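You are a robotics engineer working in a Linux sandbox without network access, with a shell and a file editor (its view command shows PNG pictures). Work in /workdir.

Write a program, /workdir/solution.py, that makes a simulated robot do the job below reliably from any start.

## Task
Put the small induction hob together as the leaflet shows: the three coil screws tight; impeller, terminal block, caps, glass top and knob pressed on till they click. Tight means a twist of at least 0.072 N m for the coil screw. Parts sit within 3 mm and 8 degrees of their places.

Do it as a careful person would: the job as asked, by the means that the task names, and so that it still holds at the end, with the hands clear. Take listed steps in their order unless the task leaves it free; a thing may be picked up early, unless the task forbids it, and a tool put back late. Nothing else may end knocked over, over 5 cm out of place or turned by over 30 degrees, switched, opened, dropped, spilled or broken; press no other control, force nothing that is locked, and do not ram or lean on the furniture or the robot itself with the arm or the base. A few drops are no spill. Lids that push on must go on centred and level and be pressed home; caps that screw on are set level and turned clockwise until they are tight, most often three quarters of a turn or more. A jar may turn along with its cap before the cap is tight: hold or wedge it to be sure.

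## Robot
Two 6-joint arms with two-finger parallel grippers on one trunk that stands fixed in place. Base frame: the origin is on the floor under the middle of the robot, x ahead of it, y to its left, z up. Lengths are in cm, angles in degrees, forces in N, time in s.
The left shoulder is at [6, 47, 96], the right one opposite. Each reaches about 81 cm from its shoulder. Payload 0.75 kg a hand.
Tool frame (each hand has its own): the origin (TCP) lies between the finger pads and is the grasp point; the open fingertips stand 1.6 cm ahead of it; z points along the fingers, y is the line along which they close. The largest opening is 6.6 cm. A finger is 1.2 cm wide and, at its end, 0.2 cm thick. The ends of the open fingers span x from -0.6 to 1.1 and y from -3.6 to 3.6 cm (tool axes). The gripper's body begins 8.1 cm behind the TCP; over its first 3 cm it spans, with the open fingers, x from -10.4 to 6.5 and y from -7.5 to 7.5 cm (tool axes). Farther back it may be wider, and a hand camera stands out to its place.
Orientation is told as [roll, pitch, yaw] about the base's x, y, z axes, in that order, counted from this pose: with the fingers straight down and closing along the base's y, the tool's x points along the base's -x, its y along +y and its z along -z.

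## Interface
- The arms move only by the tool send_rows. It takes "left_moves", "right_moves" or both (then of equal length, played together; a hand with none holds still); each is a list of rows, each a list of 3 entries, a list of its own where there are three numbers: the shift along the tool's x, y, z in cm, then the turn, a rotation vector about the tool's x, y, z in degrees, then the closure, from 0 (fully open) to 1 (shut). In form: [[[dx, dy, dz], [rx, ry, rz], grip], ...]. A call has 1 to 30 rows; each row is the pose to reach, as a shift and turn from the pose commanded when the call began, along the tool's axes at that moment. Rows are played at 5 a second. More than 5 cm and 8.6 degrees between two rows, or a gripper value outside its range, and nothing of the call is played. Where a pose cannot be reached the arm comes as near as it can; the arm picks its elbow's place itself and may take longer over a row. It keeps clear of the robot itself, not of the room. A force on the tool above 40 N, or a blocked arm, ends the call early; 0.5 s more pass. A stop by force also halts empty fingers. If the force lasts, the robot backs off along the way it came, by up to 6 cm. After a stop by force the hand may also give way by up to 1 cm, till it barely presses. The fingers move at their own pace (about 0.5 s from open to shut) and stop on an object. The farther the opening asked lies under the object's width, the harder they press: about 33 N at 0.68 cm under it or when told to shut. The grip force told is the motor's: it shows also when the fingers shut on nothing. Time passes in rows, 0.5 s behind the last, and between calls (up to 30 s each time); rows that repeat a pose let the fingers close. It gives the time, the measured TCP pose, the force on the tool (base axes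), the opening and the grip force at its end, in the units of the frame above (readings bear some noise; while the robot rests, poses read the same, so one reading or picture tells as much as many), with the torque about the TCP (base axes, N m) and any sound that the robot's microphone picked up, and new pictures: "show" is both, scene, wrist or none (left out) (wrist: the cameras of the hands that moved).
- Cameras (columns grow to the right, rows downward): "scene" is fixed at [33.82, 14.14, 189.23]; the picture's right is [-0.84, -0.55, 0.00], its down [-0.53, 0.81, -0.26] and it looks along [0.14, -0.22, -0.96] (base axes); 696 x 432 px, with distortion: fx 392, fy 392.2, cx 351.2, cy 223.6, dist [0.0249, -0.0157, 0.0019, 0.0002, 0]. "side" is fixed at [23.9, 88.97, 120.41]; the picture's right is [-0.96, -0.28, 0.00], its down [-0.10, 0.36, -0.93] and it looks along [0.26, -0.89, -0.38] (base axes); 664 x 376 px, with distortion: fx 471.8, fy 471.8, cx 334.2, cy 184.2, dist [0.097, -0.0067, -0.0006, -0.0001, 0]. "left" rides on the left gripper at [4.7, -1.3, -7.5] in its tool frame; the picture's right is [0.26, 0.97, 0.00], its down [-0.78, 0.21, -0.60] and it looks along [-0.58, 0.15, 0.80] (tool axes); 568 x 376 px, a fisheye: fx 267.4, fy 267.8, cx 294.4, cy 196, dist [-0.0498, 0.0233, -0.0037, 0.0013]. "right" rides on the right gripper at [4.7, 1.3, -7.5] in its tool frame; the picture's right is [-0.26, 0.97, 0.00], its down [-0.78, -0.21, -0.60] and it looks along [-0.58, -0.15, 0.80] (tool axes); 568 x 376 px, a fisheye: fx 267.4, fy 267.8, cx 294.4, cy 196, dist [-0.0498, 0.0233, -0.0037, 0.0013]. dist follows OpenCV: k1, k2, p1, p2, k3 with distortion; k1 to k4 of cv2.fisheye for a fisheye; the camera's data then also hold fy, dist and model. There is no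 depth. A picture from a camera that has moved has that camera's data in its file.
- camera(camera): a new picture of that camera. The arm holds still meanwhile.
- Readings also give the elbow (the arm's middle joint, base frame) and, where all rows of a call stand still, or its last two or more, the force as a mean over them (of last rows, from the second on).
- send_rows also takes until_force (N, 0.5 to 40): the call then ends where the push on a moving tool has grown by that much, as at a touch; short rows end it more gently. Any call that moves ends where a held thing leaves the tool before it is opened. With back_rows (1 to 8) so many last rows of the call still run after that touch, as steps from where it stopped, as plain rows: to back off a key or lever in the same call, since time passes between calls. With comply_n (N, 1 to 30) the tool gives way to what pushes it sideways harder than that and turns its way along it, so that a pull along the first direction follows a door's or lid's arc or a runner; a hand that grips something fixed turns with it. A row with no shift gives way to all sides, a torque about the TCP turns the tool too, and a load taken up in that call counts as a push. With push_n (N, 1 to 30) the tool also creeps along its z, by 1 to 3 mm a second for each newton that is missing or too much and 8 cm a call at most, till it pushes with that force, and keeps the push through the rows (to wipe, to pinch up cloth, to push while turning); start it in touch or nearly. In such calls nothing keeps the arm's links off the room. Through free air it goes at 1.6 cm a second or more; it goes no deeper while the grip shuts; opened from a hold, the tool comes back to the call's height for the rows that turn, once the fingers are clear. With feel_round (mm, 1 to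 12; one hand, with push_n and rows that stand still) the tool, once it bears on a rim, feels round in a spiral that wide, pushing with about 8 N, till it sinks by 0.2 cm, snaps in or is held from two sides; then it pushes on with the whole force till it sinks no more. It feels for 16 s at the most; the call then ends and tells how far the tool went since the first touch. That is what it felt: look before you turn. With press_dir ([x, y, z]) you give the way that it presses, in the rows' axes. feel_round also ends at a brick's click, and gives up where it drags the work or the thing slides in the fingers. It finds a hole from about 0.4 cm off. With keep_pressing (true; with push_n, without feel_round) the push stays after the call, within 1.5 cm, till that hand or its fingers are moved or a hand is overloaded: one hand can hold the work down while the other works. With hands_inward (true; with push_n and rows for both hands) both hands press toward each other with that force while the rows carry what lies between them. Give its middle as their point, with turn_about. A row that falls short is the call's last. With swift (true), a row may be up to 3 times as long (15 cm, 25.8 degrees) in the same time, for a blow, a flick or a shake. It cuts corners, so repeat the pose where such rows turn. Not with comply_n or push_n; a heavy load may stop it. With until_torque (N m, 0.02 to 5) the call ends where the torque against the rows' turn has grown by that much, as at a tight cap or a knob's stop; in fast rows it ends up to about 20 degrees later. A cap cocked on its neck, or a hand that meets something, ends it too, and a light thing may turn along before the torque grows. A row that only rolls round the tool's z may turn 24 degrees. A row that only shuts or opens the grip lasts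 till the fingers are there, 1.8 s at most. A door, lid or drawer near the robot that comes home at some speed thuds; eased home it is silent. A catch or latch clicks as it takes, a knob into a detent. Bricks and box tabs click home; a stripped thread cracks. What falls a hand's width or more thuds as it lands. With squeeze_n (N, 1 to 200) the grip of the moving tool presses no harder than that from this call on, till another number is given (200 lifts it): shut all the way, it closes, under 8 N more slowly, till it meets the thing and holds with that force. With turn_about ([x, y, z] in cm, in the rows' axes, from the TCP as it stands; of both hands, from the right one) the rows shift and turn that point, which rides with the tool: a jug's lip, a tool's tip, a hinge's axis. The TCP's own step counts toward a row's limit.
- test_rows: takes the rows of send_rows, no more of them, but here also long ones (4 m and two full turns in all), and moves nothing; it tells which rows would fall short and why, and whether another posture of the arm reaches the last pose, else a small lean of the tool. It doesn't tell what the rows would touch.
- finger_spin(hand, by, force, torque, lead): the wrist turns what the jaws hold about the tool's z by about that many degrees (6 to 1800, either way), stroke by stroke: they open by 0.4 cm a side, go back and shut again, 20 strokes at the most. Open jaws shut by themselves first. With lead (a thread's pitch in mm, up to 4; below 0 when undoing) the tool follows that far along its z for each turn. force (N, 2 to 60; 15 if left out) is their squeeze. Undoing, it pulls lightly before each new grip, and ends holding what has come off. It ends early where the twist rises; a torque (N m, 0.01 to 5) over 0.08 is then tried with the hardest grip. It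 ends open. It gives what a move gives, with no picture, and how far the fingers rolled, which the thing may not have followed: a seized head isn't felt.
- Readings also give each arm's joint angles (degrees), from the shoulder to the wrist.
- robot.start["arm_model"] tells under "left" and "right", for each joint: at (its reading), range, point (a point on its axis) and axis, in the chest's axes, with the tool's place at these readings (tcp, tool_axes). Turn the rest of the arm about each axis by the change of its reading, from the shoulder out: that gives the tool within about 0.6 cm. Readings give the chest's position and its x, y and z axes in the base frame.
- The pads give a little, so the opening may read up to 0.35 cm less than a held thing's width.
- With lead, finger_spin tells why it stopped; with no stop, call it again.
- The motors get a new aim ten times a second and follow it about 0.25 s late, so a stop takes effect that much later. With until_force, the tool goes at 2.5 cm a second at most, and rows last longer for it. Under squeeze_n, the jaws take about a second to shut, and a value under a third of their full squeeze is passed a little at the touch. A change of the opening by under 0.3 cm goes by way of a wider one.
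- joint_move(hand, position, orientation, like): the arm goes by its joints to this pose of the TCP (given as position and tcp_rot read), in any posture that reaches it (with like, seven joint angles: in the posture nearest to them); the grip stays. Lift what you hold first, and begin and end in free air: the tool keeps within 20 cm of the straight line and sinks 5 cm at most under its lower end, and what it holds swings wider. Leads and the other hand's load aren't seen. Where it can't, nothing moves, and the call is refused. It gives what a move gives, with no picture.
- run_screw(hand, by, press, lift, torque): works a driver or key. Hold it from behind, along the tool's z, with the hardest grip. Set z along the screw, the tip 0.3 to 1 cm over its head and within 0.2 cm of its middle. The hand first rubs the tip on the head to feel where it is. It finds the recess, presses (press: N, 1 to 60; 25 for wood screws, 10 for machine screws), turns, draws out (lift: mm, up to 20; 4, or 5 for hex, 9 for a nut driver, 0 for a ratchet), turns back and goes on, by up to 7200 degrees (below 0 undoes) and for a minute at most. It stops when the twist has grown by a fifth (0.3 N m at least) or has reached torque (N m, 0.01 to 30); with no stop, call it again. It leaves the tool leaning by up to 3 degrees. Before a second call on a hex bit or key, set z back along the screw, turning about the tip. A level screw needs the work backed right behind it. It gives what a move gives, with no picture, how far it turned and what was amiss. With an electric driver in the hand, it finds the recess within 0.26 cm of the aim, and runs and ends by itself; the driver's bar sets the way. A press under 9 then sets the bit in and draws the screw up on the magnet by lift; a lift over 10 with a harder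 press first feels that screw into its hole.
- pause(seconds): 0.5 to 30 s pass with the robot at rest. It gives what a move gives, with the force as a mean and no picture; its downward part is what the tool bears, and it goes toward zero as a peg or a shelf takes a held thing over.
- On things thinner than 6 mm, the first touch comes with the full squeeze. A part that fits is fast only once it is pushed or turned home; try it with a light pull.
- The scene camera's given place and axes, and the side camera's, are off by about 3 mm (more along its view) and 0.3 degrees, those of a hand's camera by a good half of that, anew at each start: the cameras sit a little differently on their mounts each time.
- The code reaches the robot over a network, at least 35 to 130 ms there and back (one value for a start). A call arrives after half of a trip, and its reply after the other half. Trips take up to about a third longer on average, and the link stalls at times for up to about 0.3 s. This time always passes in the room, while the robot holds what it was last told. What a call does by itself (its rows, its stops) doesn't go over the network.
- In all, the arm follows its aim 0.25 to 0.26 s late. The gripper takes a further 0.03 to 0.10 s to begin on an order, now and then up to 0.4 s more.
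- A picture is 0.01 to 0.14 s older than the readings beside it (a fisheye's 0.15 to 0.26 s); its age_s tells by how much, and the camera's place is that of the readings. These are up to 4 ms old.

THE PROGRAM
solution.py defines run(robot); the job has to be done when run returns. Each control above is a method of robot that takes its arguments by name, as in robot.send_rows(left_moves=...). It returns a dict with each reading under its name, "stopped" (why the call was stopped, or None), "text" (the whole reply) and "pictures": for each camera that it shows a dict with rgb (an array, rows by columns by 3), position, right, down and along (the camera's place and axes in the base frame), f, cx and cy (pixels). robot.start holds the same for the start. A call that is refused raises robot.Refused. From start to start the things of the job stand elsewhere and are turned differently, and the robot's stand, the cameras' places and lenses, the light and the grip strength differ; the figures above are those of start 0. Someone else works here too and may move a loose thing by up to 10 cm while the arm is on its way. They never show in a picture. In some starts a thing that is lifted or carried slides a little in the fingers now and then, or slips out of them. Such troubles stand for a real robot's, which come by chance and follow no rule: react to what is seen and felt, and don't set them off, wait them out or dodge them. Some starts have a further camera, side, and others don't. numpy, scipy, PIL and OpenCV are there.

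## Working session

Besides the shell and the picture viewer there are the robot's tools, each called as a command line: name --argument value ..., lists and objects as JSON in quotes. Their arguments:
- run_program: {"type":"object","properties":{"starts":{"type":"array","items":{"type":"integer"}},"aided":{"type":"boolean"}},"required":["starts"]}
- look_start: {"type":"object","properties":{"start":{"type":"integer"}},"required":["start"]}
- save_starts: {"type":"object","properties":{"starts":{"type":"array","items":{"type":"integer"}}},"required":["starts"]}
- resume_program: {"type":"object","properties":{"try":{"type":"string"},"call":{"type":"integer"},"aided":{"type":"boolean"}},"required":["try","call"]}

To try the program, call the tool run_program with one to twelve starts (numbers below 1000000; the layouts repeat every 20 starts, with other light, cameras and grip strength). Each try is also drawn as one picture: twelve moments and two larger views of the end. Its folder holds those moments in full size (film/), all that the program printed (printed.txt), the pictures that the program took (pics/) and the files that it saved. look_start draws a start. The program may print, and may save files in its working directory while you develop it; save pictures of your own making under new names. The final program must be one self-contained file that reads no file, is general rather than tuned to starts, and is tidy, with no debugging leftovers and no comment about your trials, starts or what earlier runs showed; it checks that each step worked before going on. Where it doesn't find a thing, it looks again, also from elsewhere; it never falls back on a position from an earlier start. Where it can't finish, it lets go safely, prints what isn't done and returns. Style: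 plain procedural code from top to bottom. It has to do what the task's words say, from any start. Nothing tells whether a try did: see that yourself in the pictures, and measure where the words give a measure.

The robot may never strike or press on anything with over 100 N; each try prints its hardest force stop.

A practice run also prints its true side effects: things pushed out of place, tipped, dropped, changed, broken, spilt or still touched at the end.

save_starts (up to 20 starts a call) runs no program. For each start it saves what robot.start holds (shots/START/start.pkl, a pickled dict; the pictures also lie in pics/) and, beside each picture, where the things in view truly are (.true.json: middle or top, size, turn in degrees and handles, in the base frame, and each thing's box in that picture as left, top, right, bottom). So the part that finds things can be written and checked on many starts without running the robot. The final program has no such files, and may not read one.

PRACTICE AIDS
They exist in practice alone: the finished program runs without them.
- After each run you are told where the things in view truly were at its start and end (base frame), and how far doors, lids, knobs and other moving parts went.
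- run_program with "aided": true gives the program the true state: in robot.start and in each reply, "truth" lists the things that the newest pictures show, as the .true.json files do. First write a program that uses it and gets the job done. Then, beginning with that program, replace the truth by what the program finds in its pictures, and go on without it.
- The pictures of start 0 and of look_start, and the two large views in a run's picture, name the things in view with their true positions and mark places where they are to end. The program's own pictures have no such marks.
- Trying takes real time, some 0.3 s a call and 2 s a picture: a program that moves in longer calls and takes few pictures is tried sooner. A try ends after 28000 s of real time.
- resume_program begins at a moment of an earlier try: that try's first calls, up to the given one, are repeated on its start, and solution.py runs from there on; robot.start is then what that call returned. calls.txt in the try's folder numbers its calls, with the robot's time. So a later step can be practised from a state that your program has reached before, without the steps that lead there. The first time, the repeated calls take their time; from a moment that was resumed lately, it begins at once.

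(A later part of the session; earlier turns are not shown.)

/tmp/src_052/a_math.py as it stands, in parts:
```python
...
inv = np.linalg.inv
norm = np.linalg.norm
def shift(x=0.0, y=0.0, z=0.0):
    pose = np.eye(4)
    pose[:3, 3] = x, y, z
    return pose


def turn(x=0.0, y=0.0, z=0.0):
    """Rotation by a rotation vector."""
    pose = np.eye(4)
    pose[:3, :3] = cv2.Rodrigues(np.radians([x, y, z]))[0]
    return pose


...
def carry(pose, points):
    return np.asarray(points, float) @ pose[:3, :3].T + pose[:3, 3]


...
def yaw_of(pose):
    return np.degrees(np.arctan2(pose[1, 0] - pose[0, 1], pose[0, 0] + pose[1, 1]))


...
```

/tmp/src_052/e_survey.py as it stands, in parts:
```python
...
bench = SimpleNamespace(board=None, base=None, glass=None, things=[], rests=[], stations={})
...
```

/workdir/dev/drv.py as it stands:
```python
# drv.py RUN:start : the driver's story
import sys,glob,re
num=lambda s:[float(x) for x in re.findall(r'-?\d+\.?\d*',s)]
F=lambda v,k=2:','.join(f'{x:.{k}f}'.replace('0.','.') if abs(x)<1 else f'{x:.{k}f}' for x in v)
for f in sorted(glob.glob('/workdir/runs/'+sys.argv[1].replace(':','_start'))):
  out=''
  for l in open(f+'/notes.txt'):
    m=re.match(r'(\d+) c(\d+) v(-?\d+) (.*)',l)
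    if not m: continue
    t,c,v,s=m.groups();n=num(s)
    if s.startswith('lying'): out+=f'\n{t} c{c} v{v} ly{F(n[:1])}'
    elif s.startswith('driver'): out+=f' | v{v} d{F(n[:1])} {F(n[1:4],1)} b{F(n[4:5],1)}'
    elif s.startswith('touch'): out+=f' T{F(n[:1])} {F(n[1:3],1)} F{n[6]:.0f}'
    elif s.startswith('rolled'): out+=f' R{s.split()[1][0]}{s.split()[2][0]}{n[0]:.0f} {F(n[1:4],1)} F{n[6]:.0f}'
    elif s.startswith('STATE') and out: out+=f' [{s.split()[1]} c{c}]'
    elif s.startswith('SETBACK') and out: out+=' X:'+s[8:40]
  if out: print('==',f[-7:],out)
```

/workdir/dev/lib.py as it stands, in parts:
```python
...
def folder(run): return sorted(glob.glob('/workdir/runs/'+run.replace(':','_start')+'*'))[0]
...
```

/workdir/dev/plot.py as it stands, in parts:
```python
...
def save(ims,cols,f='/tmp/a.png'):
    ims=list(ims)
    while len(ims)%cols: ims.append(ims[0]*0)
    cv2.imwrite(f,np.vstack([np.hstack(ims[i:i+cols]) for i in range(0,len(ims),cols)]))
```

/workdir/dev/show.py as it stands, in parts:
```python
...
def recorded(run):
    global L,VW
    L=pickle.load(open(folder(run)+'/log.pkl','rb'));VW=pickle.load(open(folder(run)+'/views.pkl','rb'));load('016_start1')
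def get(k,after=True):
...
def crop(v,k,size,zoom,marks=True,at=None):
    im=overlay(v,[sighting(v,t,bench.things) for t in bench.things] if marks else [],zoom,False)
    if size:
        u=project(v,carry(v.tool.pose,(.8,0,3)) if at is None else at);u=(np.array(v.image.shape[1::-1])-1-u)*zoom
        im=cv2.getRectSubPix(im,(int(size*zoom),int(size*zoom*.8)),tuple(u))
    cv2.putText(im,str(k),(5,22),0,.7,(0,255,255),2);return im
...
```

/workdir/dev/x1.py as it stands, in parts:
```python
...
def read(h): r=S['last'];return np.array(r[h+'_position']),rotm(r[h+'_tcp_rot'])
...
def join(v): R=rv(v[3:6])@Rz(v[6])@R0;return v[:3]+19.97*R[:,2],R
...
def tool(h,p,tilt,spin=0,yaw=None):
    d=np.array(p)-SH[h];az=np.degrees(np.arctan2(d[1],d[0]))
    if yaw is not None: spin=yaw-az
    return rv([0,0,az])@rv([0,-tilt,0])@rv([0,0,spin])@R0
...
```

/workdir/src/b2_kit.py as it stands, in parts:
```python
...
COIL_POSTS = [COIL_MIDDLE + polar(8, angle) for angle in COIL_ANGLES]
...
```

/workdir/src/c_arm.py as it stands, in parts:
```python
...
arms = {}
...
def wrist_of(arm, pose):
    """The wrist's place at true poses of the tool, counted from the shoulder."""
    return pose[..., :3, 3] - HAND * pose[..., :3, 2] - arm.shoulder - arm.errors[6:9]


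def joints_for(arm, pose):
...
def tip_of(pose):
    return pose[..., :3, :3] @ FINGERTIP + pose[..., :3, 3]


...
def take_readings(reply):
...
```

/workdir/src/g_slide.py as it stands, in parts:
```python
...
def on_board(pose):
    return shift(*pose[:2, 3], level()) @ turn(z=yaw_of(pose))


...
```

resume_program --try "053_start15" --call 1250 --aided true

```text
start 15: the program ran to its end; ended at 1959 s after 46 calls; force stops 0; side effects: none; picture: runs/054_start15/film.png
truly, at the start (base frame, cm): cooling fan frame middle [69.8, -41.5, 76.0], turned -90.0 degrees; green power module middle [49.8, -23.5, 77.1], turned -90.0 degrees; key and display strip middle [39.8, -1.5, 78.1], turned -90.0 degrees; touch key spring middle [52.8, -34.5, 76.0], turned -90.0 degrees; touch key spring middle [52.8, -39.0, 76.0], turned -90.0 degrees; air baffle middle [46.8, -41.5, 76.3], turned -90.0 degrees; induction coil middle [65.4, -25.5, 76.8], turned -90.0 degrees; sensor holder middle [52.8, -43.5, 75.9], turned -90.0 degrees; heat sensor middle [40.8, -32.5, 76.0], turned -90.0 degrees; fan impeller middle [60.3, -41.5, 75.9], turned -90.0 degrees; red retaining cap middle [39.8, 15.0, 75.8], turned -90.0 degrees; red retaining cap middle [39.8, 19.4, 75.8], turned -90.0 degrees; red retaining cap middle [39.8, 23.8, 75.8], turned -90.0 degrees; red retaining cap middle [39.8, 28.2, 75.8], turned -90.0 degrees; mains terminal block middle [46.8, -34.0, 76.0], turned -90.0 degrees; coil screw middle [40.8, -17.5, 75.8], turned -90.0 degrees
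truly, at the end (base frame, cm): cooling fan frame middle [66.8, -13.2, 77.2], turned -88.0 degrees; green power module middle [62.4, -2.0, 77.6], turned -88.0 degrees; key and display strip middle [45.4, -6.4, 81.1], turned -88.0 degrees; touch key spring middle [45.2, -1.0, 80.2], turned -140.0 degrees; touch key spring middle [45.3, -3.6, 80.2], turned -147.0 degrees; air baffle middle [60.1, -13.4, 77.5], turned -88.0 degrees; induction coil middle [60.8, -5.9, 79.4], turned -88.0 degrees; sensor holder middle [59.8, -5.9, 79.9], turned -133.0 degrees; fan impeller middle [66.8, -13.2, 77.9], turned 47.0 degrees; red retaining cap middle [45.2, 1.2, 80.0], turned -73.0 degrees; red retaining cap middle [45.7, -14.1, 80.0], turned -120.0 degrees; glass hob top middle [57.3, -6.0, 80.6], turned -88.0 degrees; power knob middle [39.9, -38.9, 76.0], turned -91.0 degrees; hob job board middle [55.2, -1.5, 75.1], turned -91.0 degrees; hob bottom shell middle [57.3, -6.0, 77.7], turned -88.0 degrees; hob leaflet middle [88.1, -3.6, 87.3], turned -92.0 degrees
```

resume_program --try "048_start15" --call 822 --aided true

```text
start 15: the program ran to its end; ended at 1580 s after 210 calls; force stops 0; side effects: none; picture: runs/055_start15/film.png
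truly, at the start (base frame, cm): cooling fan frame middle [69.8, -41.5, 76.0], turned -90.0 degrees; green power module middle [49.8, -23.5, 77.1], turned -90.0 degrees; key and display strip middle [39.8, -1.5, 78.1], turned -90.0 degrees; touch key spring middle [52.8, -34.5, 76.0], turned -90.0 degrees; touch key spring middle [52.8, -39.0, 76.0], turned -90.0 degrees; air baffle middle [46.8, -41.5, 76.3], turned -90.0 degrees; induction coil middle [65.4, -25.5, 76.8], turned -90.0 degrees; sensor holder middle [52.8, -43.5, 75.9], turned -90.0 degrees; heat sensor middle [40.8, -32.5, 76.0], turned -90.0 degrees; fan impeller middle [60.3, -41.5, 75.9], turned -90.0 degrees; red retaining cap middle [39.8, 15.0, 75.8], turned -90.0 degrees; red retaining cap middle [39.8, 19.4, 75.8], turned -90.0 degrees; red retaining cap middle [39.8, 23.8, 75.8], turned -90.0 degrees; red retaining cap middle [39.8, 28.2, 75.8], turned -90.0 degrees; mains terminal block middle [46.8, -34.0, 76.0], turned -90.0 degrees; coil screw middle [40.8, -17.5, 75.8], turned -90.0 degrees
truly, at the end (base frame, cm): cooling fan frame middle [47.1, 17.1, 77.2], turned 91.0 degrees; green power module middle [51.3, 5.8, 77.6], turned 91.0 degrees; key and display strip middle [68.2, 9.8, 81.1], turned 91.0 degrees; touch key spring middle [68.2, 4.3, 80.2], turned 36.0 degrees; touch key spring middle [68.2, 6.8, 80.2], turned 12.0 degrees; air baffle middle [53.8, 17.1, 77.5], turned 91.0 degrees; induction coil middle [52.8, 9.7, 79.4], turned 91.0 degrees; sensor holder middle [52.8, -43.5, 75.9], turned -90.0 degrees; heat sensor middle [40.8, -32.5, 76.0], turned -90.0 degrees; fan impeller middle [47.0, 17.0, 77.9], turned -135.0 degrees; red retaining cap middle [68.3,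 2.1, 80.0], turned 105.0 degrees; red retaining cap middle [68.1, 17.5, 80.0], turned 58.0 degrees; red retaining cap middle [48.4, 11.5, 77.5], turned -1.0 degrees; mains terminal block middle [44.3, 2.6, 77.3], turned 91.0 degrees; coil screw middle [58.0, 2.8, 79.4], turned 2.0 degrees; coil screw middle [45.9, 9.6, 78.9], turned -32.0 degrees
SETBACK the screwdriver has shifted in the hand
```

```bash
cd /workdir; ls -l --time-style=full-iso runs/054*/notes.txt runs/055*/notes.txt; cut -c1-330 runs/054*/notes.txt; python dev/drv.py 055:15; grep STATE runs/055*/notes.txt
```

```text
-rw-r--r-- 1 agent agent 2052 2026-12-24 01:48:13.812315954 +0000 runs/054_start15/notes.txt
-rw-r--r-- 1 agent agent 6910 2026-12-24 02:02:22.620346977 +0000 runs/055_start15/notes.txt
1918 c1251 v-1 down 1.8 [-0.16 0.09 -0.16]
1919 c1252 v-1 down 1.5 [-0.21 0.1 -0.13]
1920 c1253 v-1 down 1.2 [-0.17 0.09 -0.11]
1922 c1254 v-1 down 0.9 [-0.16 0.11 -0.09]
1923 c1255 v-1 down 0.6 [-0.15 0.1 -0.22]
1924 c1256 v-1 down 0.3 [-0.12 0.12 -0.06]
1926 c1257 v-1 down -0.0 [-0.06 0.11 0.21]
1927 c1258 v-1 down -0.3 [0.01 0.09 0.47]
1927 c1259 v0 down ('key and d', [45.4, -6.4, 81.1], 79.2, -88.0, 0) ('red retai', [45.2, 1.2, 80.0], 79.4, -73.0, 0) ('red retai', [45.7, -14.1, 80.0], 79.4, -120.0, 0) ('red retai', [59.3, 3.5, 77.5], 76.9, -168.0, 0)
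1929 c1262 v1 free ('key and d', [45.4, -6.4, 81.1], 79.2, -88.0, 0) ('red retai', [45.2, 1.2, 80.0], 79.4, -73.0, 0) ('red retai', [45.7, -14.1, 80.0], 79.4, -120.0, 0) ('red retai', [59.4, 3.5, 77.5], 76.9, -168.0, 0)
1939 c1272 v1 >> heard: snap
1941 c1274 v1 lowered 3.71 [0.13 0.02 0.35] [-9.1 5.2 7.4]
1948 c1283 v1 lowered 3.95 [ 0.25 -0.02 0.3 ] [6.3 1.5 7.4]
1949 c1284 v1 press 3 [57.68 3.8 82.23] [ 58.39 -16.24 82.18] [ 5.5 -2.9 9.7] [-1.4 -1.4 8.9] 0
1950 c1285 v1 press 6 [57.69 3.8 82.23] [ 58.41 -16.24 82.16] [-0.8 0. 12.1] [-4.3 -1.8 15.5] 0
1951 c1286 v1 press 9 [57.69 3.8 82.22] [ 58.42 -16.23 82.16] [ 8.6 -5.3 15. ] [ 4.5 1.9 16.1] 0
1952 c1287 v1 press 12 [57.69 3.8 82.2 ] [ 58.43 -16.23 82.14] [-6.9 2. 19.4] [ 2.3 1.1 18.6] 0
1953 c1288 v1 press 15 [57.73 3.82 82.2 ] [ 58.43 -16.24 82.1 ] [ 6.6 -4. 25.3] [-8.4 -2.3 22.3] 0
1954 c1289 v1 press 18 [57.75 3.82 82.18] [ 58.46 -16.22 82.07] [ 1.6 -1.9 27. ] [ 2.7 0. 29.9] 0
1955 c1290 v1 press 21 [57.75 3.82 82.17] [ 58.47 -16.22 82.05] [ 9.2 -6.5 33.6] [ 1.1 0.4 32.1] 0
1955 c1291 v2 pressed ('key and d', [45.4, -6.4, 81.1], 79.2, -88.0, 0) ('red retai', [45.2, 1.2, 80.0], 79.4, -73.0, 0) ('red retai', [45.7, -14.1, 80.0], 79.4, -120.0, 0) ('red retai', [59.4, 3.5, 77.5], 76.9, -168.0, 0)
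1958 c1294 v3 end ('key and d', [45.4, -6.4, 81.1], 79.2, -88.0, 0) ('red retai', [45.2, 1.2, 80.0], 79.4, -73.0, 0) ('red retai', [45.7, -14.1, 80.0], 79.4, -120.0, 0) ('red retai', [59.4, 3.5, 77.5], 76.9, -168.0, 0)
== start15 
1326 c866 v4 ly.77 | v5 d.75 -.3,-.1,7.7 b-.2 | v6 d.67 -.3,-.1,7.6 b-.2 T4.78 .1,-.1 F7 RFF152 .1,-.0,4.6 F9 | v7 d.69 -.3,-.1,7.5 b-.1 T4.75 .1,-.1 F6 RFF152 .1,.1,4.5 F5 | v8 d.68 -.4,-.2,7.5 b-.2 T4.77 .1,-.1 F3 RFF151 -.0,.1,4.5 F4 | v9 d.64 -.4,-.1,7.5 b-.2 T4.75 .1,-.1 F6 RFF150 .0,.1,4.4 F6 | v10 d.67 -.5,-.2,7.5 b-.2 T4.50 .1,-.1 F7 RFF152 .1,.0,4.3 F2 | v11 d.62 -.6,-.2,7.5 b-.2 T4.42 .1,-.0 F12 RFF151 .0,.1,4.3 F7 | v12 d.66 -.7,-.2,7.5 b-.2 T4.38 .1,.1 F8 RFF152 -.0,.1,4.2 F7 | v13 d.62 -.8,-.2,7.5 b-.2 T4.44 .2,.0 F4 RFF151 .0,.1,4.2 F2 | v14 d.64 -.8,-.3,7.5 b-.2 T4.47 .1,-.1 F6 RFT-19 .1,-.2,4.2 F-1 | v15 d.65 -.8,-.2,7.4 b-.2 T4.28 .2,.1 F8 RTT-98 .0,-.2,4.2 F0 | v16 d.66 -.9,-.2,7.4 b-.2
1580 c1032 v17 ly.77
```

```bash
cd /workdir && for r in 053 054 055; do ls -l --time-style=full-iso runs/${r}_start15/ runs/${r}_start15/pics | awk '{print $7,$9}' | sort | sed -n '4,7p;$p' | cut -c1-8,19- | tr '\n' ' '; stat -c %w runs/${r}_start15 runs/${r}_start15/notes.txt | cut -c12-19| tr '\n' ' '; echo; done
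```

```text
    00:00:00 1007_left.json 00:00:00 1007_left.png 01:23:12 film 01:05:17 01:05:26 
    00:00:00 1329_scene.json 00:00:00 1329_scene.png 01:49:59 film 01:24:39 01:46:27 
    00:00:00 1007_left.json 00:00:00 1007_left.png 02:03:39 film 01:50:35 01:50:48 
```

```bash
cd /workdir && for d in runs/048_*; do echo "== $d"; grep -h "SETBACK\|heard: pop\|thud\|leaves\|left the" $d/notes.txt | cut -c1-140 | head -12; tail -1 $d/notes.txt | cut -c1-100; done; cat dev/sum.py
```

```text
== runs/048_start15
1402 c902 v125 SETBACK row 1 steps farther than a row can; nothing moved
1550 c973 v141 SETBACK the screwdriver has shifted in the hand
1695 c1044 v157 SETBACK the screwdriver has shifted in the hand
1839 c1115 v173 SETBACK the screwdriver has shifted in the hand
1839 c1115 v173 SETBACK the screwdriver has shifted in the hand
== runs/048_start16
105 c56 v24 find glass top [0.76 0.69] [58.84 27.31 75.4 ]
== runs/048_start19
905 c558 v84 SETBACK the cap is not where it was
1227 c768 v118 SETBACK the screw does not sit right
1472 c962 v139 SETBACK the screw does not go in
1645 c1087 v157 SETBACK the screw is not seen in the hand
1724 c1124 v170 SETBACK the screw is not where it was
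1724 c1124 v170 SETBACK the screw is not where it was
== runs/048_start20
270 c146 v34 SETBACK the terminal block is not where it was
754 c443 v77 SETBACK the fingers landed on the key strip
1272 c813 v118 SETBACK the cap does not go in
1908 c1212 v173 SETBACK the screwdriver has shifted in the hand
2052 c1282 v189 SETBACK the screwdriver has shifted in the hand
2185 c1349 v204 SETBACK the screwdriver has shifted in the hand
2315 c1412 v219 SETBACK the screwdriver has shifted in the hand
2315 c1412 v219 SETBACK the screwdriver has shifted in the hand
== runs/048_start21
113 c59 v25 SETBACK the glass top is not where it was
1203 c745 v112 SETBACK the coil does not sit right
1404 c832 v148 SETBACK the coil is nowhere to be seen
1620 c919 v184 SETBACK the coil is nowhere to be seen
1835 c1006 v220 SETBACK the coil is nowhere to be seen
1835 c1006 v220 SETBACK the coil is nowhere to be seen
== runs/048_start22
1470 c927 v129 SETBACK the screwdriver has shifted in the hand
1567 c975 v142 >> stopped in row 5 (left hand): the held thing left the tool; the commanded pose is now the measured one
1569 c975 v142 SETBACK stopped in row 5 (left hand): the held thing left the tool; the commanded pose is now the measured one
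1728 c1056 v158 SETBACK row 1 steps farther than a row can; nothing moved
2133 c1300 v187 SETBACK row 1 steps farther than a row can; nothing moved
2133 c1300 v187 SETBACK row 1 steps farther than a row can; nothing moved
== runs/048_start23
1471 c926 v126 >> stopped in row 1 (left hand): the held thing left the tool; the commanded pose is now the measured one
1472 c926 v126 SETBACK stopped in row 1 (left hand): the held thing left the tool; the commanded pose is now the measured one
1636 c1011 v142 SETBACK row 1 steps farther than a row can; nothing moved
1784 c1081 v158 SETBACK the screwdriver has shifted in the hand
1939 c1160 v174 SETBACK row 1 steps farther than a row can; nothing moved
1939 c1160 v174 SETBACK row 1 steps farther than a row can; nothing moved
== runs/048_start24
1472 c922 v129 SETBACK the screwdriver has shifted in the hand
1614 c990 v145 SETBACK the screwdriver has shifted in the hand
1769 c1069 v161 SETBACK row 1 steps farther than a row can; nothing moved
1926 c1151 v177 SETBACK row 1 steps farther than a row can; nothing moved
1926 c1151 v177 SETBACK row 1 steps farther than a row can; nothing moved
== runs/048_start25
468 c277 v50 SETBACK the impeller is not where it was
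1186 c800 v105 SETBACK the cap does not go in
1827 c1205 v161 SETBACK the screwdriver has shifted in the hand
1976 c1282 v177 SETBACK row 1 steps farther than a row can; nothing moved
2120 c1352 v193 SETBACK the screwdriver has shifted in the hand
2273 c1429 v209 SETBACK row 1 steps farther than a row can; nothing moved
2273 c1429 v209 SETBACK row 1 steps farther than a row can; nothing moved
== runs/048_start6
114 c59 v25 SETBACK the glass top is not where it was
249 c122 v40 SETBACK no hold on the base
314 c157 v52 SETBACK no hold on the base
400 c192 v64 SETBACK no hold on the base
484 c227 v76 SETBACK no hold on the base
484 c227 v76 SETBACK no hold on the base
# sum.py RUN:start... : the parts with anything odd
import sys,glob,re
num=lambda s:[float(x) for x in re.findall(r'-?\d+\.?\d*',s)]
F=lambda v:','.join(f'{x:.2f}'.replace('0.','.') for x in v)
ALL='all' in sys.argv
for f in sorted(glob.glob('/workdir/runs/'+sys.argv[1].replace(':','_start'))):
  out='';rows=[];odd=False;last=''
  for l in open(f+'/notes.txt'):
    m=re.match(r'(\d+) c(\d+) v(-?\d+) (.*)',l)
    if not m: continue
    t,c,v,s=m.groups();n=num(s)
    if s.startswith(('----','lying')):
        if (odd or ALL) and 'lying' not in out: rows.append(out)
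        out=f'{t} v{v} {last} '+(' '.join(w[:5] for w in s.split()[1:]) if s[0]=='-' else 'lying');odd=False;nl=0
    elif s.startswith('closed'): out+=' g'+F(n[:3])
    elif s.startswith('in hand'): out+=' h'+F(n[:1])+('!'+F(n[1:6:2]) if n[7]>.12 else '');odd|=n[7]>.12
    elif s.startswith('room') and n[0]<-.05: out+=' R'+F(n[:1])
    elif s.startswith('lowered'): out+=' L'+F(n[1:4])+f' F{n[6]:.0f}';nl+=1;odd|=nl>2
    elif s.startswith('press') and n[-1]==1: out+=f' P{n[0]:.0f}'
    elif s.startswith('refit'): out+=' r'+F([n[0],max(map(abs,n[1:4]))])
    elif s.startswith('confirm') and (n[0]<.6 or max(map(abs,n[1:3]))>.25): out+=' C'+F(n[:3])
    elif s.startswith('STATE'): last=f'[{s.split()[1]} c{c}]'
    elif s.startswith(('DOUBT','SETBACK')): out+=' '+s[:60];odd=True
  if (odd or ALL) and 'lying' not in out: rows.append(out)
  print('==',f[-7:],last);print('\n'.join(rows))
```

```bash
cd /workdir && awk '$1>1165 && $1<1230' runs/048_start19/notes.txt | grep -v slide | cut -c1-170; python dev/sum.py '048:*' all | grep -i "screw\|==" | grep -v SETB | cut -c1-200; python dev/show.py 048:19 3 110 4 116n 117n 118n
```

```text
1168 c721 v113 in hand 0.74 [-0. -0.01 -0. 0.1 -0.02 0.03] far 0.0 [-0. -0.01 -0. 0.1 -0.02 0.03]
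1168 c721 v113 confirm base 0.83 [ 0.07 -0.01 -0.08 -0.07 0.11 0.13]
1168 c721 v113 room [0.4] 1.1316989225479042
1177 c730 v113 lowered 1.38 [ 0.06 -0.08 0.28] [-0.3 0.3 6.8]
1177 c730 v113 seated [ 0.06 -0.08 0.28]
1183 c735 v114 confirm base 0.76 [-0.1 0.05 -0.06 -0.03 0.2 -0.17]
1183 c735 v114 refit coil 0.77 [-0.07 0.02 0.05 -0.42 -0.24 -0.21]
1183 c735 v114 STATE t15 22:58:37 cpu 102
1183 c735 v114 ---- screw right 14 1.03
1189 c737 v115 refit screw 0.69 [ 0.03 0.04 -0. 0. -0. -0. ]
1194 c742 v115 at grasp [ 0.01 0.04 -0.01] [-1.6 -1.1 2. ]
1196 c743 v115 closed [ 0.02 0.07 -0.01] 0.8
1203 c746 v116 in hand 0.56 [ 0.07 0. 0.02 -0. 0.11 0. ] far 0.04 [ 0.03 -0. 0.11 -0. 1.66 0. ]
1203 c746 v116 confirm base 0.76 [-0.04 0. -0.05 0.04 0.16 -0.08]
1206 c748 v117 in hand 0.55 [-0. -0. 0.01 -0. 0.12 -0. ] far 0.03 [-0.04 -0. 0.1 0. 2.28 -0. ]
1206 c748 v117 confirm base 0.74 [ 0. -0.01 -0.04 -0. 0.22 0.03]
1206 c748 v117 room [0.24] 0.4361018287768971
1220 c763 v117 lowered 2.6 [ 0.01 0. -0.02] [-0.7 -0.5 10.2]
1220 c763 v117 seated [ 0.01 0. -0.02]
1227 c768 v118 confirm base 0.76 [ 0.02 -0.01 -0.05 0.03 0.16 0.11]
1227 c768 v118 refit screw 0.19 [ 0.11 0. 0.06 0.03 0.93 -0. ]
1227 c768 v118 SETBACK the screw does not sit right
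== start15 [t18 c822]
1036 v99 [t15 c675] screw right 14 0.82 r.70,.01 g.02,-.01,.04 h.59 h.65 L.04,.02,-.10 F7 r.81,.02
1169 v109 [t16 c705] screw right 8 0.23 r.77,.09 g-.05,.04,-.04 h.69 h.60 L-.05,.02,-.04 F8 r.72,.02
1216 v113 [t17 c793] screw right 14 0.85 r.77,.03 g-.05,.05,-.08 h.47 h.48 L.02,.06,-.01 F6 r.72,.01
== start16 
== start19 [t15 c735]
== start20 [t18 c1140]
1557 v148 [t15 c991] screw right 14 0.9 r.75,.07 g.02,.01,.02 h.60 h.59 L-.06,-.06,-.01 F7 r.78,.01
1691 v158 [t16 c1018] screw right 8 0.37 r.72,.03 g.09,.17,.10 h.57 h.60 L-.01,.03,-.02 F7 r.75,.01
1743 v162 [t17 c1112] screw right 14 0.99 r.72,.17 g.04,-.08,-.11 h.45 h.51 L-.03,-.03,-.06 F9 r.66,.03
== start21 [t14 c711]
== start22 [t18 c853]
1083 v101 [t15 c688] screw right 14 1.11 r.72,.09 g.12,.05,.13 h.71 h.64 L.04,-.01,-.04 F6 r.78,.02
1244 v113 [t16 c721] screw right 8 0.52 r.68,.10 g.10,.03,.01 h.56 h.52 L.05,.03,.05 F10 r.79,.02
1290 v117 [t17 c823] screw right 14 1.02 r.77,.04 g.05,-.04,-.03 h.48 h.44 L.03,.03,.04 F9 r.83,.02
== start23 [t18 c873]
1128 v101 [t15 c706] screw right 14 1.11 r.70,.09 g.06,.05,-.01 h.43 h.58 L.04,.04,-.14 F8 r.79,.02
1290 v113 [t16 c735] screw right 14 0.61 r.65,.11 g-.01,-.02,-.01 h.57 h.63 L.05,.00,-.11 F7 r.75,.01
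1337 v117 [t17 c840] screw right 14 1.17 r.74,.15 g-.11,-.09,-.00 h.41 h.53 L.03,.08,-.21 F6 r.73,.02
== start24 [t18 c848]
1100 v101 [t15 c694] screw right 14 1.04 r.74,.06 g-.05,.01,-.01 h.69 h.72 L-.05,-.06,.08 F7 r.75,.02
1252 v113 [t16 c722] screw right 8 0.5 r.69,.06 g-.05,-.01,-.09 h.50 h.48 L-.05,-.05,.10 F7 r.75,.02
1294 v117 [t17 c821] screw right 14 1.03 r.76,.06 g.04,-.00,-.06 h.64 h.64 L-.08,-.08,.05 F7 r.68,.06
== start25 [t18 c1131]
1463 v135 [t15 c977] screw right 14 0.95 r.69,.11 g.00,-.02,-.08 h.58 h.47 L.04,.01,-.08 F6 r.77,.03
1598 v145 [t16 c1006] screw right 8 0.39 r.82,.08 g-.07,-.08,-.07 h.45 h.42 L-.00,.04,-.08 F6 r.77,.04
1648 v149 [t17 c1098] screw right 14 1.02 r.72,.09 g.10,-.05,-.01 h.55 h.62 L.06,.07,.00 F6 r.86,.01
== _start6 [t2 c106]
```

View /tmp/a.png

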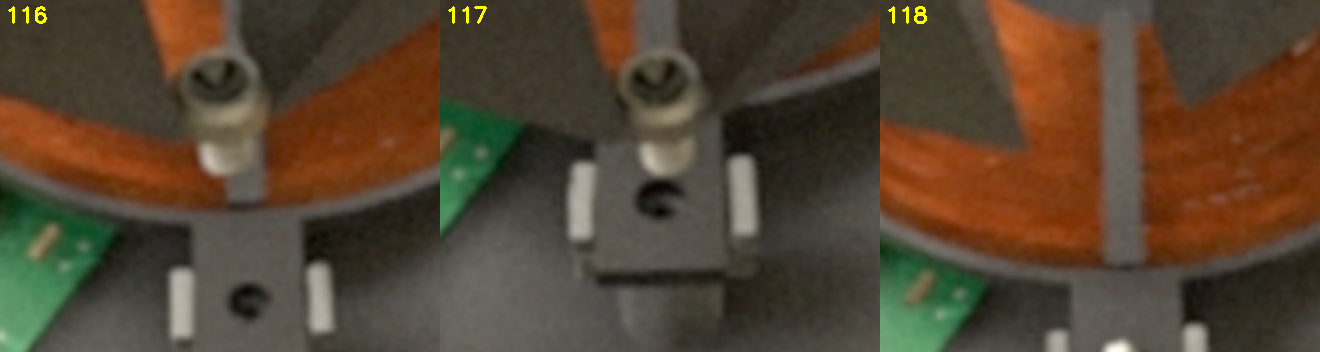

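```bash
cd /workdir && cat > /tmp/t.py <<'E'
exec(open('/workdir/dev/show.py').read())
recorded('048:19');v=get(117);arm=arms['right'];held=VW[117]['held']['right'];seat=bench.base.pose@shift(*COIL_POSTS[1],3.5)
R=(v.tool.pose)[:3,:3]
print('tool x,y',R[:,0],R[:,1])
for i in range(748,769):
    take_readings(L[i]);print(i,carry(inv(on_board(seat)@turn(z=-yaw_of(seat))@shift(z=3.5)),(arm.pose@held)[:3,3]),arm.force,arm.gap)
ims=[]
for k in (118,):
    v=get(k);ims+=[crop(v,k,110,4,m,carry(seat,(0,0,.8))) for m in (False,True)]
best=sorted(range(119,131),key=lambda k:norm(get(k).pose[:3,3]-seat[:3,3]))[0];ims.append(crop(get(best),best,55,8,False,carry(seat,(0,0,.8))))
save(ims,3)
E
python /tmp/t.py
```

```text
Traceback (most recent call last):
  File "/tmp/t.py", line 2, in <module>
    recorded('048:19');v=get(117);arm=arms['right'];held=VW[117]['held']['right'];seat=bench.base.pose@shift(*COIL_POSTS[1],3.5)
                                                         ~~~~~~~^^^^^^^^
KeyError: 'held'
```

View /tmp/a.png

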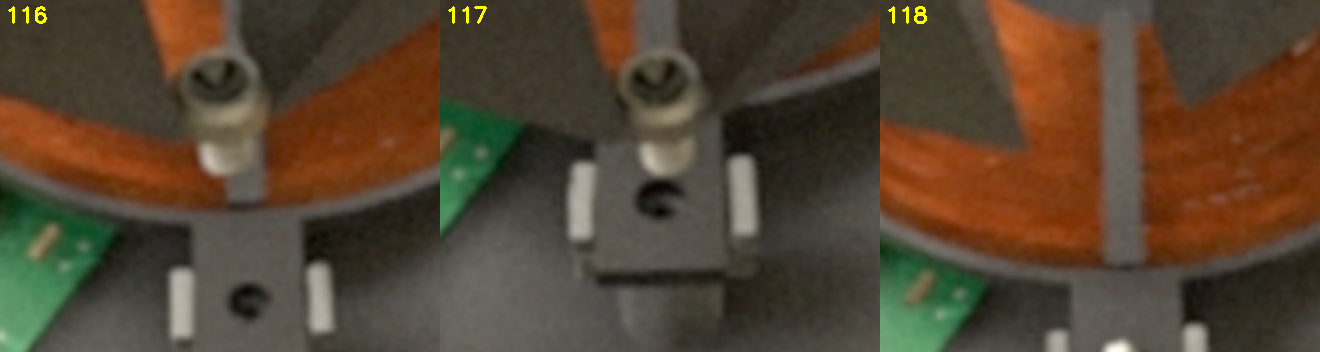

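```bash
cd /workdir && sed -i "s/held=VW\[117\]\['held'\]\['right'\]/held=inv(v.tool.pose)@max((t.pose for t in bench.things if t.name=='screw'),key=lambda p:p[2,3])/" /tmp/t.py && python /tmp/t.py
```

```text
tool x,y [-0.7  -0.68 -0.22] [-0.7   0.72  0.  ]
748 [-0.22 -0.22  1.56] [-5.8  -5.83  1.17] 0.8
749 [0.25 0.27 2.16] [ 1.9  1.7 -3.4] 0.8
750 [0.21 0.28 1.5 ] [-4.1 -4.   0.3] 0.8
751 [0.2  0.29 1.72] [-5.9 -6.6  0.9] 0.8
752 [0.19 0.25 1.76] [-6.2 -6.9  0.7] 0.8
753 [0.22 0.27 1.77] [0.9 0.7 0.7] 0.8
754 [0.2  0.26 1.76] [0.3 0.9 1.4] 0.8
755 [0.13 0.17 1.57] [-6.1 -5.9  1.2] 0.8
756 [0.07 0.1  1.29] [-6.7 -7.7  0.3] 0.8
757 [0.08 0.1  1.24] [0.2 1.1 2.3] 0.8
758 [-0.06 -0.16  0.55] [-6.3 -6.  -0.5] 0.8
759 [ 0.01 -0.05  0.4 ] [-5.  -6.   1.3] 0.8
760 [0.11 0.06 0.45] [0.8 0.9 4.7] 0.8
761 [-0.03 -0.03  0.16] [1.4 2.  1.3] 0.83
762 [-0.04 -0.04 -0.02] [-2.  -2.1  8.6] 0.8
763 [ 0.01  0.   -0.06] [-0.7 -0.5 10.2] 0.8
764 [0.08 0.05 0.15] [-9.6 -8.6 -1.7] 0.8
765 [0.26 0.22 0.47] [-2.36 -3.   -0.06] 1.5
766 [0.24 0.2  1.24] [ 2.2  2.3 -3.6] 1.5
767 [0.38 0.37 4.28] [ 2.2  3.9 -2.9] 1.5
768 [0.39 0.38 4.33] [ 1.86  2.23 -3.4 ] 1.5
```

View /tmp/a.png

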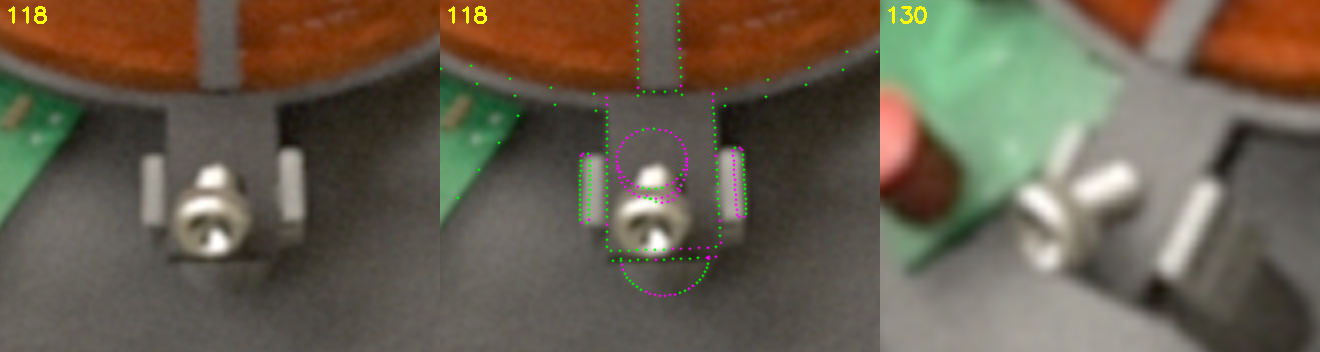

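```bash
cd /workdir && cat > /tmp/t.py <<'E'
exec(open('/workdir/dev/show.py').read())
recorded('048:19');v=get(117);arm=arms['right']
for i in range(745,768):
    take_readings(L[i]);a=L[i]['aim']['right'];c=joints_for(arm,L[i]['cmd']['right'])
    print(i,'q',arm.q[[1,2,4]],'aim-q',(a-arm.q)[[1,2,4]],'cmd-q',(c-arm.q)[[1,2,4]],'lead',(c-a)[[1,2,4]],'F',arm.force[[0,2]],round(norm(wrist_of(arm,arm.pose)),1))
# release statistics
import re
for s in (15,20,22,23,24,25):
    recorded(f'048:{s}');get(len(VW)-1);out=[]
    for l in open(folder(f'048:{s}')+'/notes.txt'):
        if ' ---- ' in l: arm=arms['left' if ' left ' in l else 'right']
        if ' seated ' in l:
            c=int(re.search(r' c(\d+)',l).group(1));p=[]
            for i in (c,c+1,c+2): take_readings(L[i]);p.append(tip_of(arm.pose))
            out.append(f'{(p[1]-p[0])[2]:.1f}/{(p[2]-p[0])[2]:.1f}/{norm((p[2]-p[0])[:2]):.1f}'.replace('0.','.'))
    print(s,' '.join(out))
E
python /tmp/t.py
```

```text
745 q [48.83 54.33 63.04] aim-q [ 0.53 -0.96  0.55] cmd-q [-0.01 -0.83  0.31] lead [-0.55  0.13 -0.24] F [1.  1.8] 56.3
746 q [48.83 54.4  62.98] aim-q [ 0.53 -1.02  0.61] cmd-q [-0.01 -0.9   0.37] lead [-0.55  0.13 -0.24] F [0.6  2.05] 56.3
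747 q [51.11 54.49 61.68] aim-q [-0.52  0.18 -0.71] cmd-q [-0.83 -0.05 -0.68] lead [-0.31 -0.22  0.03] F [-6.5  2. ] 56.3
748 q [51.15 54.41 61.71] aim-q [-0.55  0.25 -0.74] cmd-q [-0.87  0.03 -0.72] lead [-0.31 -0.22  0.03] F [-5.8   1.17] 56.3
749 q [51.08 53.58 61.11] aim-q [-0.08  0.83 -0.11] cmd-q [-2.79  0.2  -0.41] lead [-2.71 -0.64 -0.29] F [ 1.9 -3.4] 56.4
750 q [52.38 52.25 62.05] aim-q [-0.57  1.34 -0.49] cmd-q [-1.12  0.68 -0.46] lead [-0.55 -0.65  0.02] F [-4.1  0.3] 56.7
751 q [52.62 51.28 63.17] aim-q [-0.17  0.96 -0.27] cmd-q [-0.97  0.33 -0.44] lead [-0.8  -0.63 -0.18] F [-5.9  0.9] 56.9
752 q [52.92 50.56 64.  ] aim-q [-0.01  0.72 -0.14] cmd-q [-0.86  0.09 -0.42] lead [-0.85 -0.63 -0.28] F [-6.2  0.7] 57.0
753 q [53.01 50.36 64.11] aim-q [0.25 0.2  0.46] cmd-q [-0.6  -0.43  0.14] lead [-0.84 -0.63 -0.33] F [0.9 0.7] 57.0
754 q [53.07 50.25 64.26] aim-q [0.13 0.11 0.62] cmd-q [-0.72 -0.49  0.28] lead [-0.85 -0.6  -0.35] F [0.3 1.4] 57.0
755 q [53.29 50.14 64.55] aim-q [-0.03  0.11  0.43] cmd-q [-0.65 -0.41  0.16] lead [-0.62 -0.51 -0.28] F [-6.1  1.2] 57.1
756 q [53.75 49.73 64.99] aim-q [-0.25  0.41 -0.04] cmd-q [-0.87 -0.09 -0.31] lead [-0.61 -0.5  -0.27] F [-6.7  0.3] 57.1
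757 q [53.79 49.76 64.92] aim-q [0.13 0.1  0.09] cmd-q [-0.6   0.15 -0.22] lead [-0.73  0.06 -0.32] F [0.2 2.3] 57.1
758 q [54.33 49.96 65.01] aim-q [-0.37 -0.07 -0.05] cmd-q [-0.92  0.04 -0.3 ] lead [-0.54  0.11 -0.25] F [-6.3 -0.5] 57.1
759 q [54.51 49.94 64.54] aim-q [ 0.03  0.16 -0.3 ] cmd-q [-0.89  0.08 -0.79] lead [-0.92 -0.08 -0.48] F [-5.   1.3] 57.1
760 q [54.49 49.94 64.17] aim-q [0.23 0.1  0.01] cmd-q [-0.64  0.07 -0.46] lead [-0.86 -0.04 -0.47] F [0.8 4.7] 57.1
761 q [54.64 50.15 64.19] aim-q [ 0.04 -0.14  0.06] cmd-q [-0.53 -0.06 -0.2 ] lead [-0.57  0.08 -0.26] F [1.4 1.3] 57.1
762 q [54.74 50.31 63.93] aim-q [ 0.08 -0.   -0.2 ] cmd-q [-0.59  0.04 -0.62] lead [-0.67  0.05 -0.42] F [-2.   8.6] 57.0
763 q [54.76 50.39 63.64] aim-q [ 0.2   0.01 -0.15] cmd-q [-0.45  0.05 -0.55] lead [-0.65  0.04 -0.41] F [-0.7 10.2] 57.0
764 q [54.81 49.87 64.1 ] aim-q [-0.05  0.52 -0.46] cmd-q [-1.9  -0.11 -0.84] lead [-1.85 -0.63 -0.39] F [-9.6 -1.7] 57.1
765 q [54.66 49.61 63.91] aim-q [ 0.09  0.78 -0.27] cmd-q [-1.75  0.15 -0.65] lead [-1.85 -0.63 -0.39] F [-2.36 -0.06] 57.2
766 q [53.69 50.02 64.17] aim-q [0.27 0.37 0.07] cmd-q [-2.57 -0.27 -0.27] lead [-2.84 -0.64 -0.33] F [ 2.2 -3.6] 57.1
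767 q [51.82 47.8  67.66] aim-q [0.39 0.72 0.21] cmd-q [-2.47 -0.48 -0.13] lead [-2.86 -1.2  -0.34] F [ 2.2 -2.9] 57.5
15 .0/.0/.1 .0/.0/.0 .1/.2/.0 .0/.1/.0 .0/.4/.0 -.0/.0/.1 .0/.0/.0 .0/.2/.1 .0/.0/.1 .0/.4/.3 .0/.1/.0 .0/.1/.1 .0/.1/.1 .1/.2/.2 .0/.0/.0 .2/.5/.2
20 .0/.1/.1 .0/.0/.0 .0/-.0/.1 .0/-.1/.0 .0/.1/.1 .0/.1/.1 .0/.0/.0 .0/.1/.0 .0/.1/.1 .8/.5/.2 .9/.5/.1 .6/.2/.1 3.3/3.4/.2 .8/.3/.3 .5/.3/.2 .8/.5/.1 3.4/3.4/.2 .8/.4/.2 .7/.5/.2 .0/.0/.1 .0/.0/.0 .0/.1/.0 .0/.2/.1 .0/.0/.1 .1/.1/.1 .0/.0/.1
22 -.0/.0/.0 .0/.0/.0 .0/-.0/.0 .0/.0/.0 -.0/.0/.0 .1/.2/.1 .0/.0/.1 .0/.0/.1 .0/.1/.1 .0/.1/.2 -.0/.0/.1 .1/.1/.1 .0/.1/.2 .0/.0/.0 .0/.0/.1 -.0/.0/.0
23 -.0/.0/.0 .2/.2/.2 -.0/.0/.1 .0/.1/.1 -.0/.2/.1 .0/.0/.0 .0/.0/.0 .0/.0/.1 .0/.0/.1 .0/.1/.0 .1/.1/.1 .0/.0/.0 -.0/.1/.1 -.0/.1/.1 -.0/.0/.1 -.0/.1/.1
24 .0/.1/.1 .0/.1/.2 .2/.2/.1 .1/.2/.2 .0/.1/.2 .0/.0/.0 .0/.0/.0 .0/.0/.0 .0/.0/.0 -.0/.0/.0 .1/.2/.2 .1/.1/.0 .0/.1/.0 .0/.1/.0 .0/.0/.0 .0/.2/.1
25 .0/.1/.1 .0/.0/.0 .0/-.1/.0 .0/.0/.1 .0/.1/.0 .0/.1/.0 .0/.0/.1 .0/-.1/.0 .0/.0/.0 .7/.6/.1 .7/.6/.1 .6/.3/.2 3.3/3.3/.3 .8/.4/.1 .9/.4/.2 .6/.5/.1 3.1/3.1/.2 .7/.4/.1 .7/.5/.1 .7/.4/.2 3.5/3.6/.4 .5/.4/.2 .6/.6/.3 .8/.5/.2 3.5/-.0/19.0 .0/.0/.0 .0/.1/.1 .0/.0/.1 .0/.1/.2 .1/.2/.1 .0/.0/.0 .0/.0/.1
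```

```bash
cd /workdir && python dev/sum.py '048:*' all | grep " R-\|!" | cut -c1-210; grep -h " room " runs/04[5-9]*/notes.txt | awk '{print $5}' | tr -d '[]' | sort -n | head -30 | tr '\n' ' '; grep -h "heard" runs/0[345]*/notes.txt | sed 's/.*heard/heard/' | cut -c1-50 | sort | uniq -c; python dev/sum.py '053:*' all | cut -c1-200
```

```text
692 v69 [t9 c438] cap left 14 1.83 r.91,.05 g.01,-.04,-.10 h.56 h.54 R-.10 L.03,-.02,.15 F8 P8 r.88,.04
798 v77 [t10 c468] cap left 14 0.63 r.92,.03 g-.03,-.03,.02 h.70 h.81 R-.07 L-.06,-.03,.32 F6 P8 r.89,.06
749 v71 [t9 c452] cap left 14 1.72 r.93,.03 g-.08,-.04,.01 h.69 h.66 R-.11 L.02,-.02,.14 F7 P8 r.90,.05
1074 v109 [t11 c644] cap left 0 0.04 r.92,.02 g.06,-.05,.01 h.74!-.05,-.63,-.34 h.77 R-.10 L.06,-.09,.34 F7 L.04,-.13,.34 F7 L-.00,-.05,.33 F8 L-.02,-.05,.34 F6 h.79 h.80 R-.07 L.08,-.12,.37 F6 L.07,-.08,.36 F6
732 v71 [t9 c453] cap left 14 1.39 r.92,.03 g.01,.07,-.11 h.67 h.72 R-.07 L.05,-.05,.09 F6 P8 r.89,.04
767 v71 [t9 c460] cap left 14 1.47 r.94,.05 g-.05,-.01,-.03 h.67 h.70 R-.13 L.03,-.07,.11 F6 P8 r.90,.05
958 v96 [t11 c599] cap left 0 0.04 r.95,.01 g.07,-.10,-.04 h.78!-.02,-.49,.31 h.81 R-.08 L.04,-.04,.26 F7 L.07,-.04,.25 F7 L.04,-.05,.27 F6 L.06,-.06,.27 F9 h.81 h.88 R-.07 L.09,-.09,.27 F8 L.09,-.09,.28 F6 L.0
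1247 v117 [t11 c599] cap left 0 0.04 r.93,.03 g.04,-.06,.13 h.84!-.04,-.41,-.00 h.89 L.05,-.09,.16 F7 P8 r.84,.07
-0.13 -0.11 -0.11 -0.1 -0.1 -0.1 -0.08 -0.07 -0.07 -0.07 -0.07 -0.07 -0.07 -0.04 -0.02 -0.02 -0.01 0.01 0.01 0.02 0.04 0.04 0.06 0.1 0.1 0.11 0.12 0.12 0.14 0.14       2 heard: pop
     71 heard: snap
== start15 [t25 c1273]

1645 v20 [t19 c1032] senso holde right 25 2.93 r.76,.03 g-.10,-.01,-.17 h.69 h.75 R-.08 L.09,.05,.11 F6 r.82,.05
1690 v24 [t22 c1102] heat senso right 25 2.93 r.74,.14 g.07,.20,.22 h.62 h.65 L.11,.08,-.07 F6 r.88,.06
```

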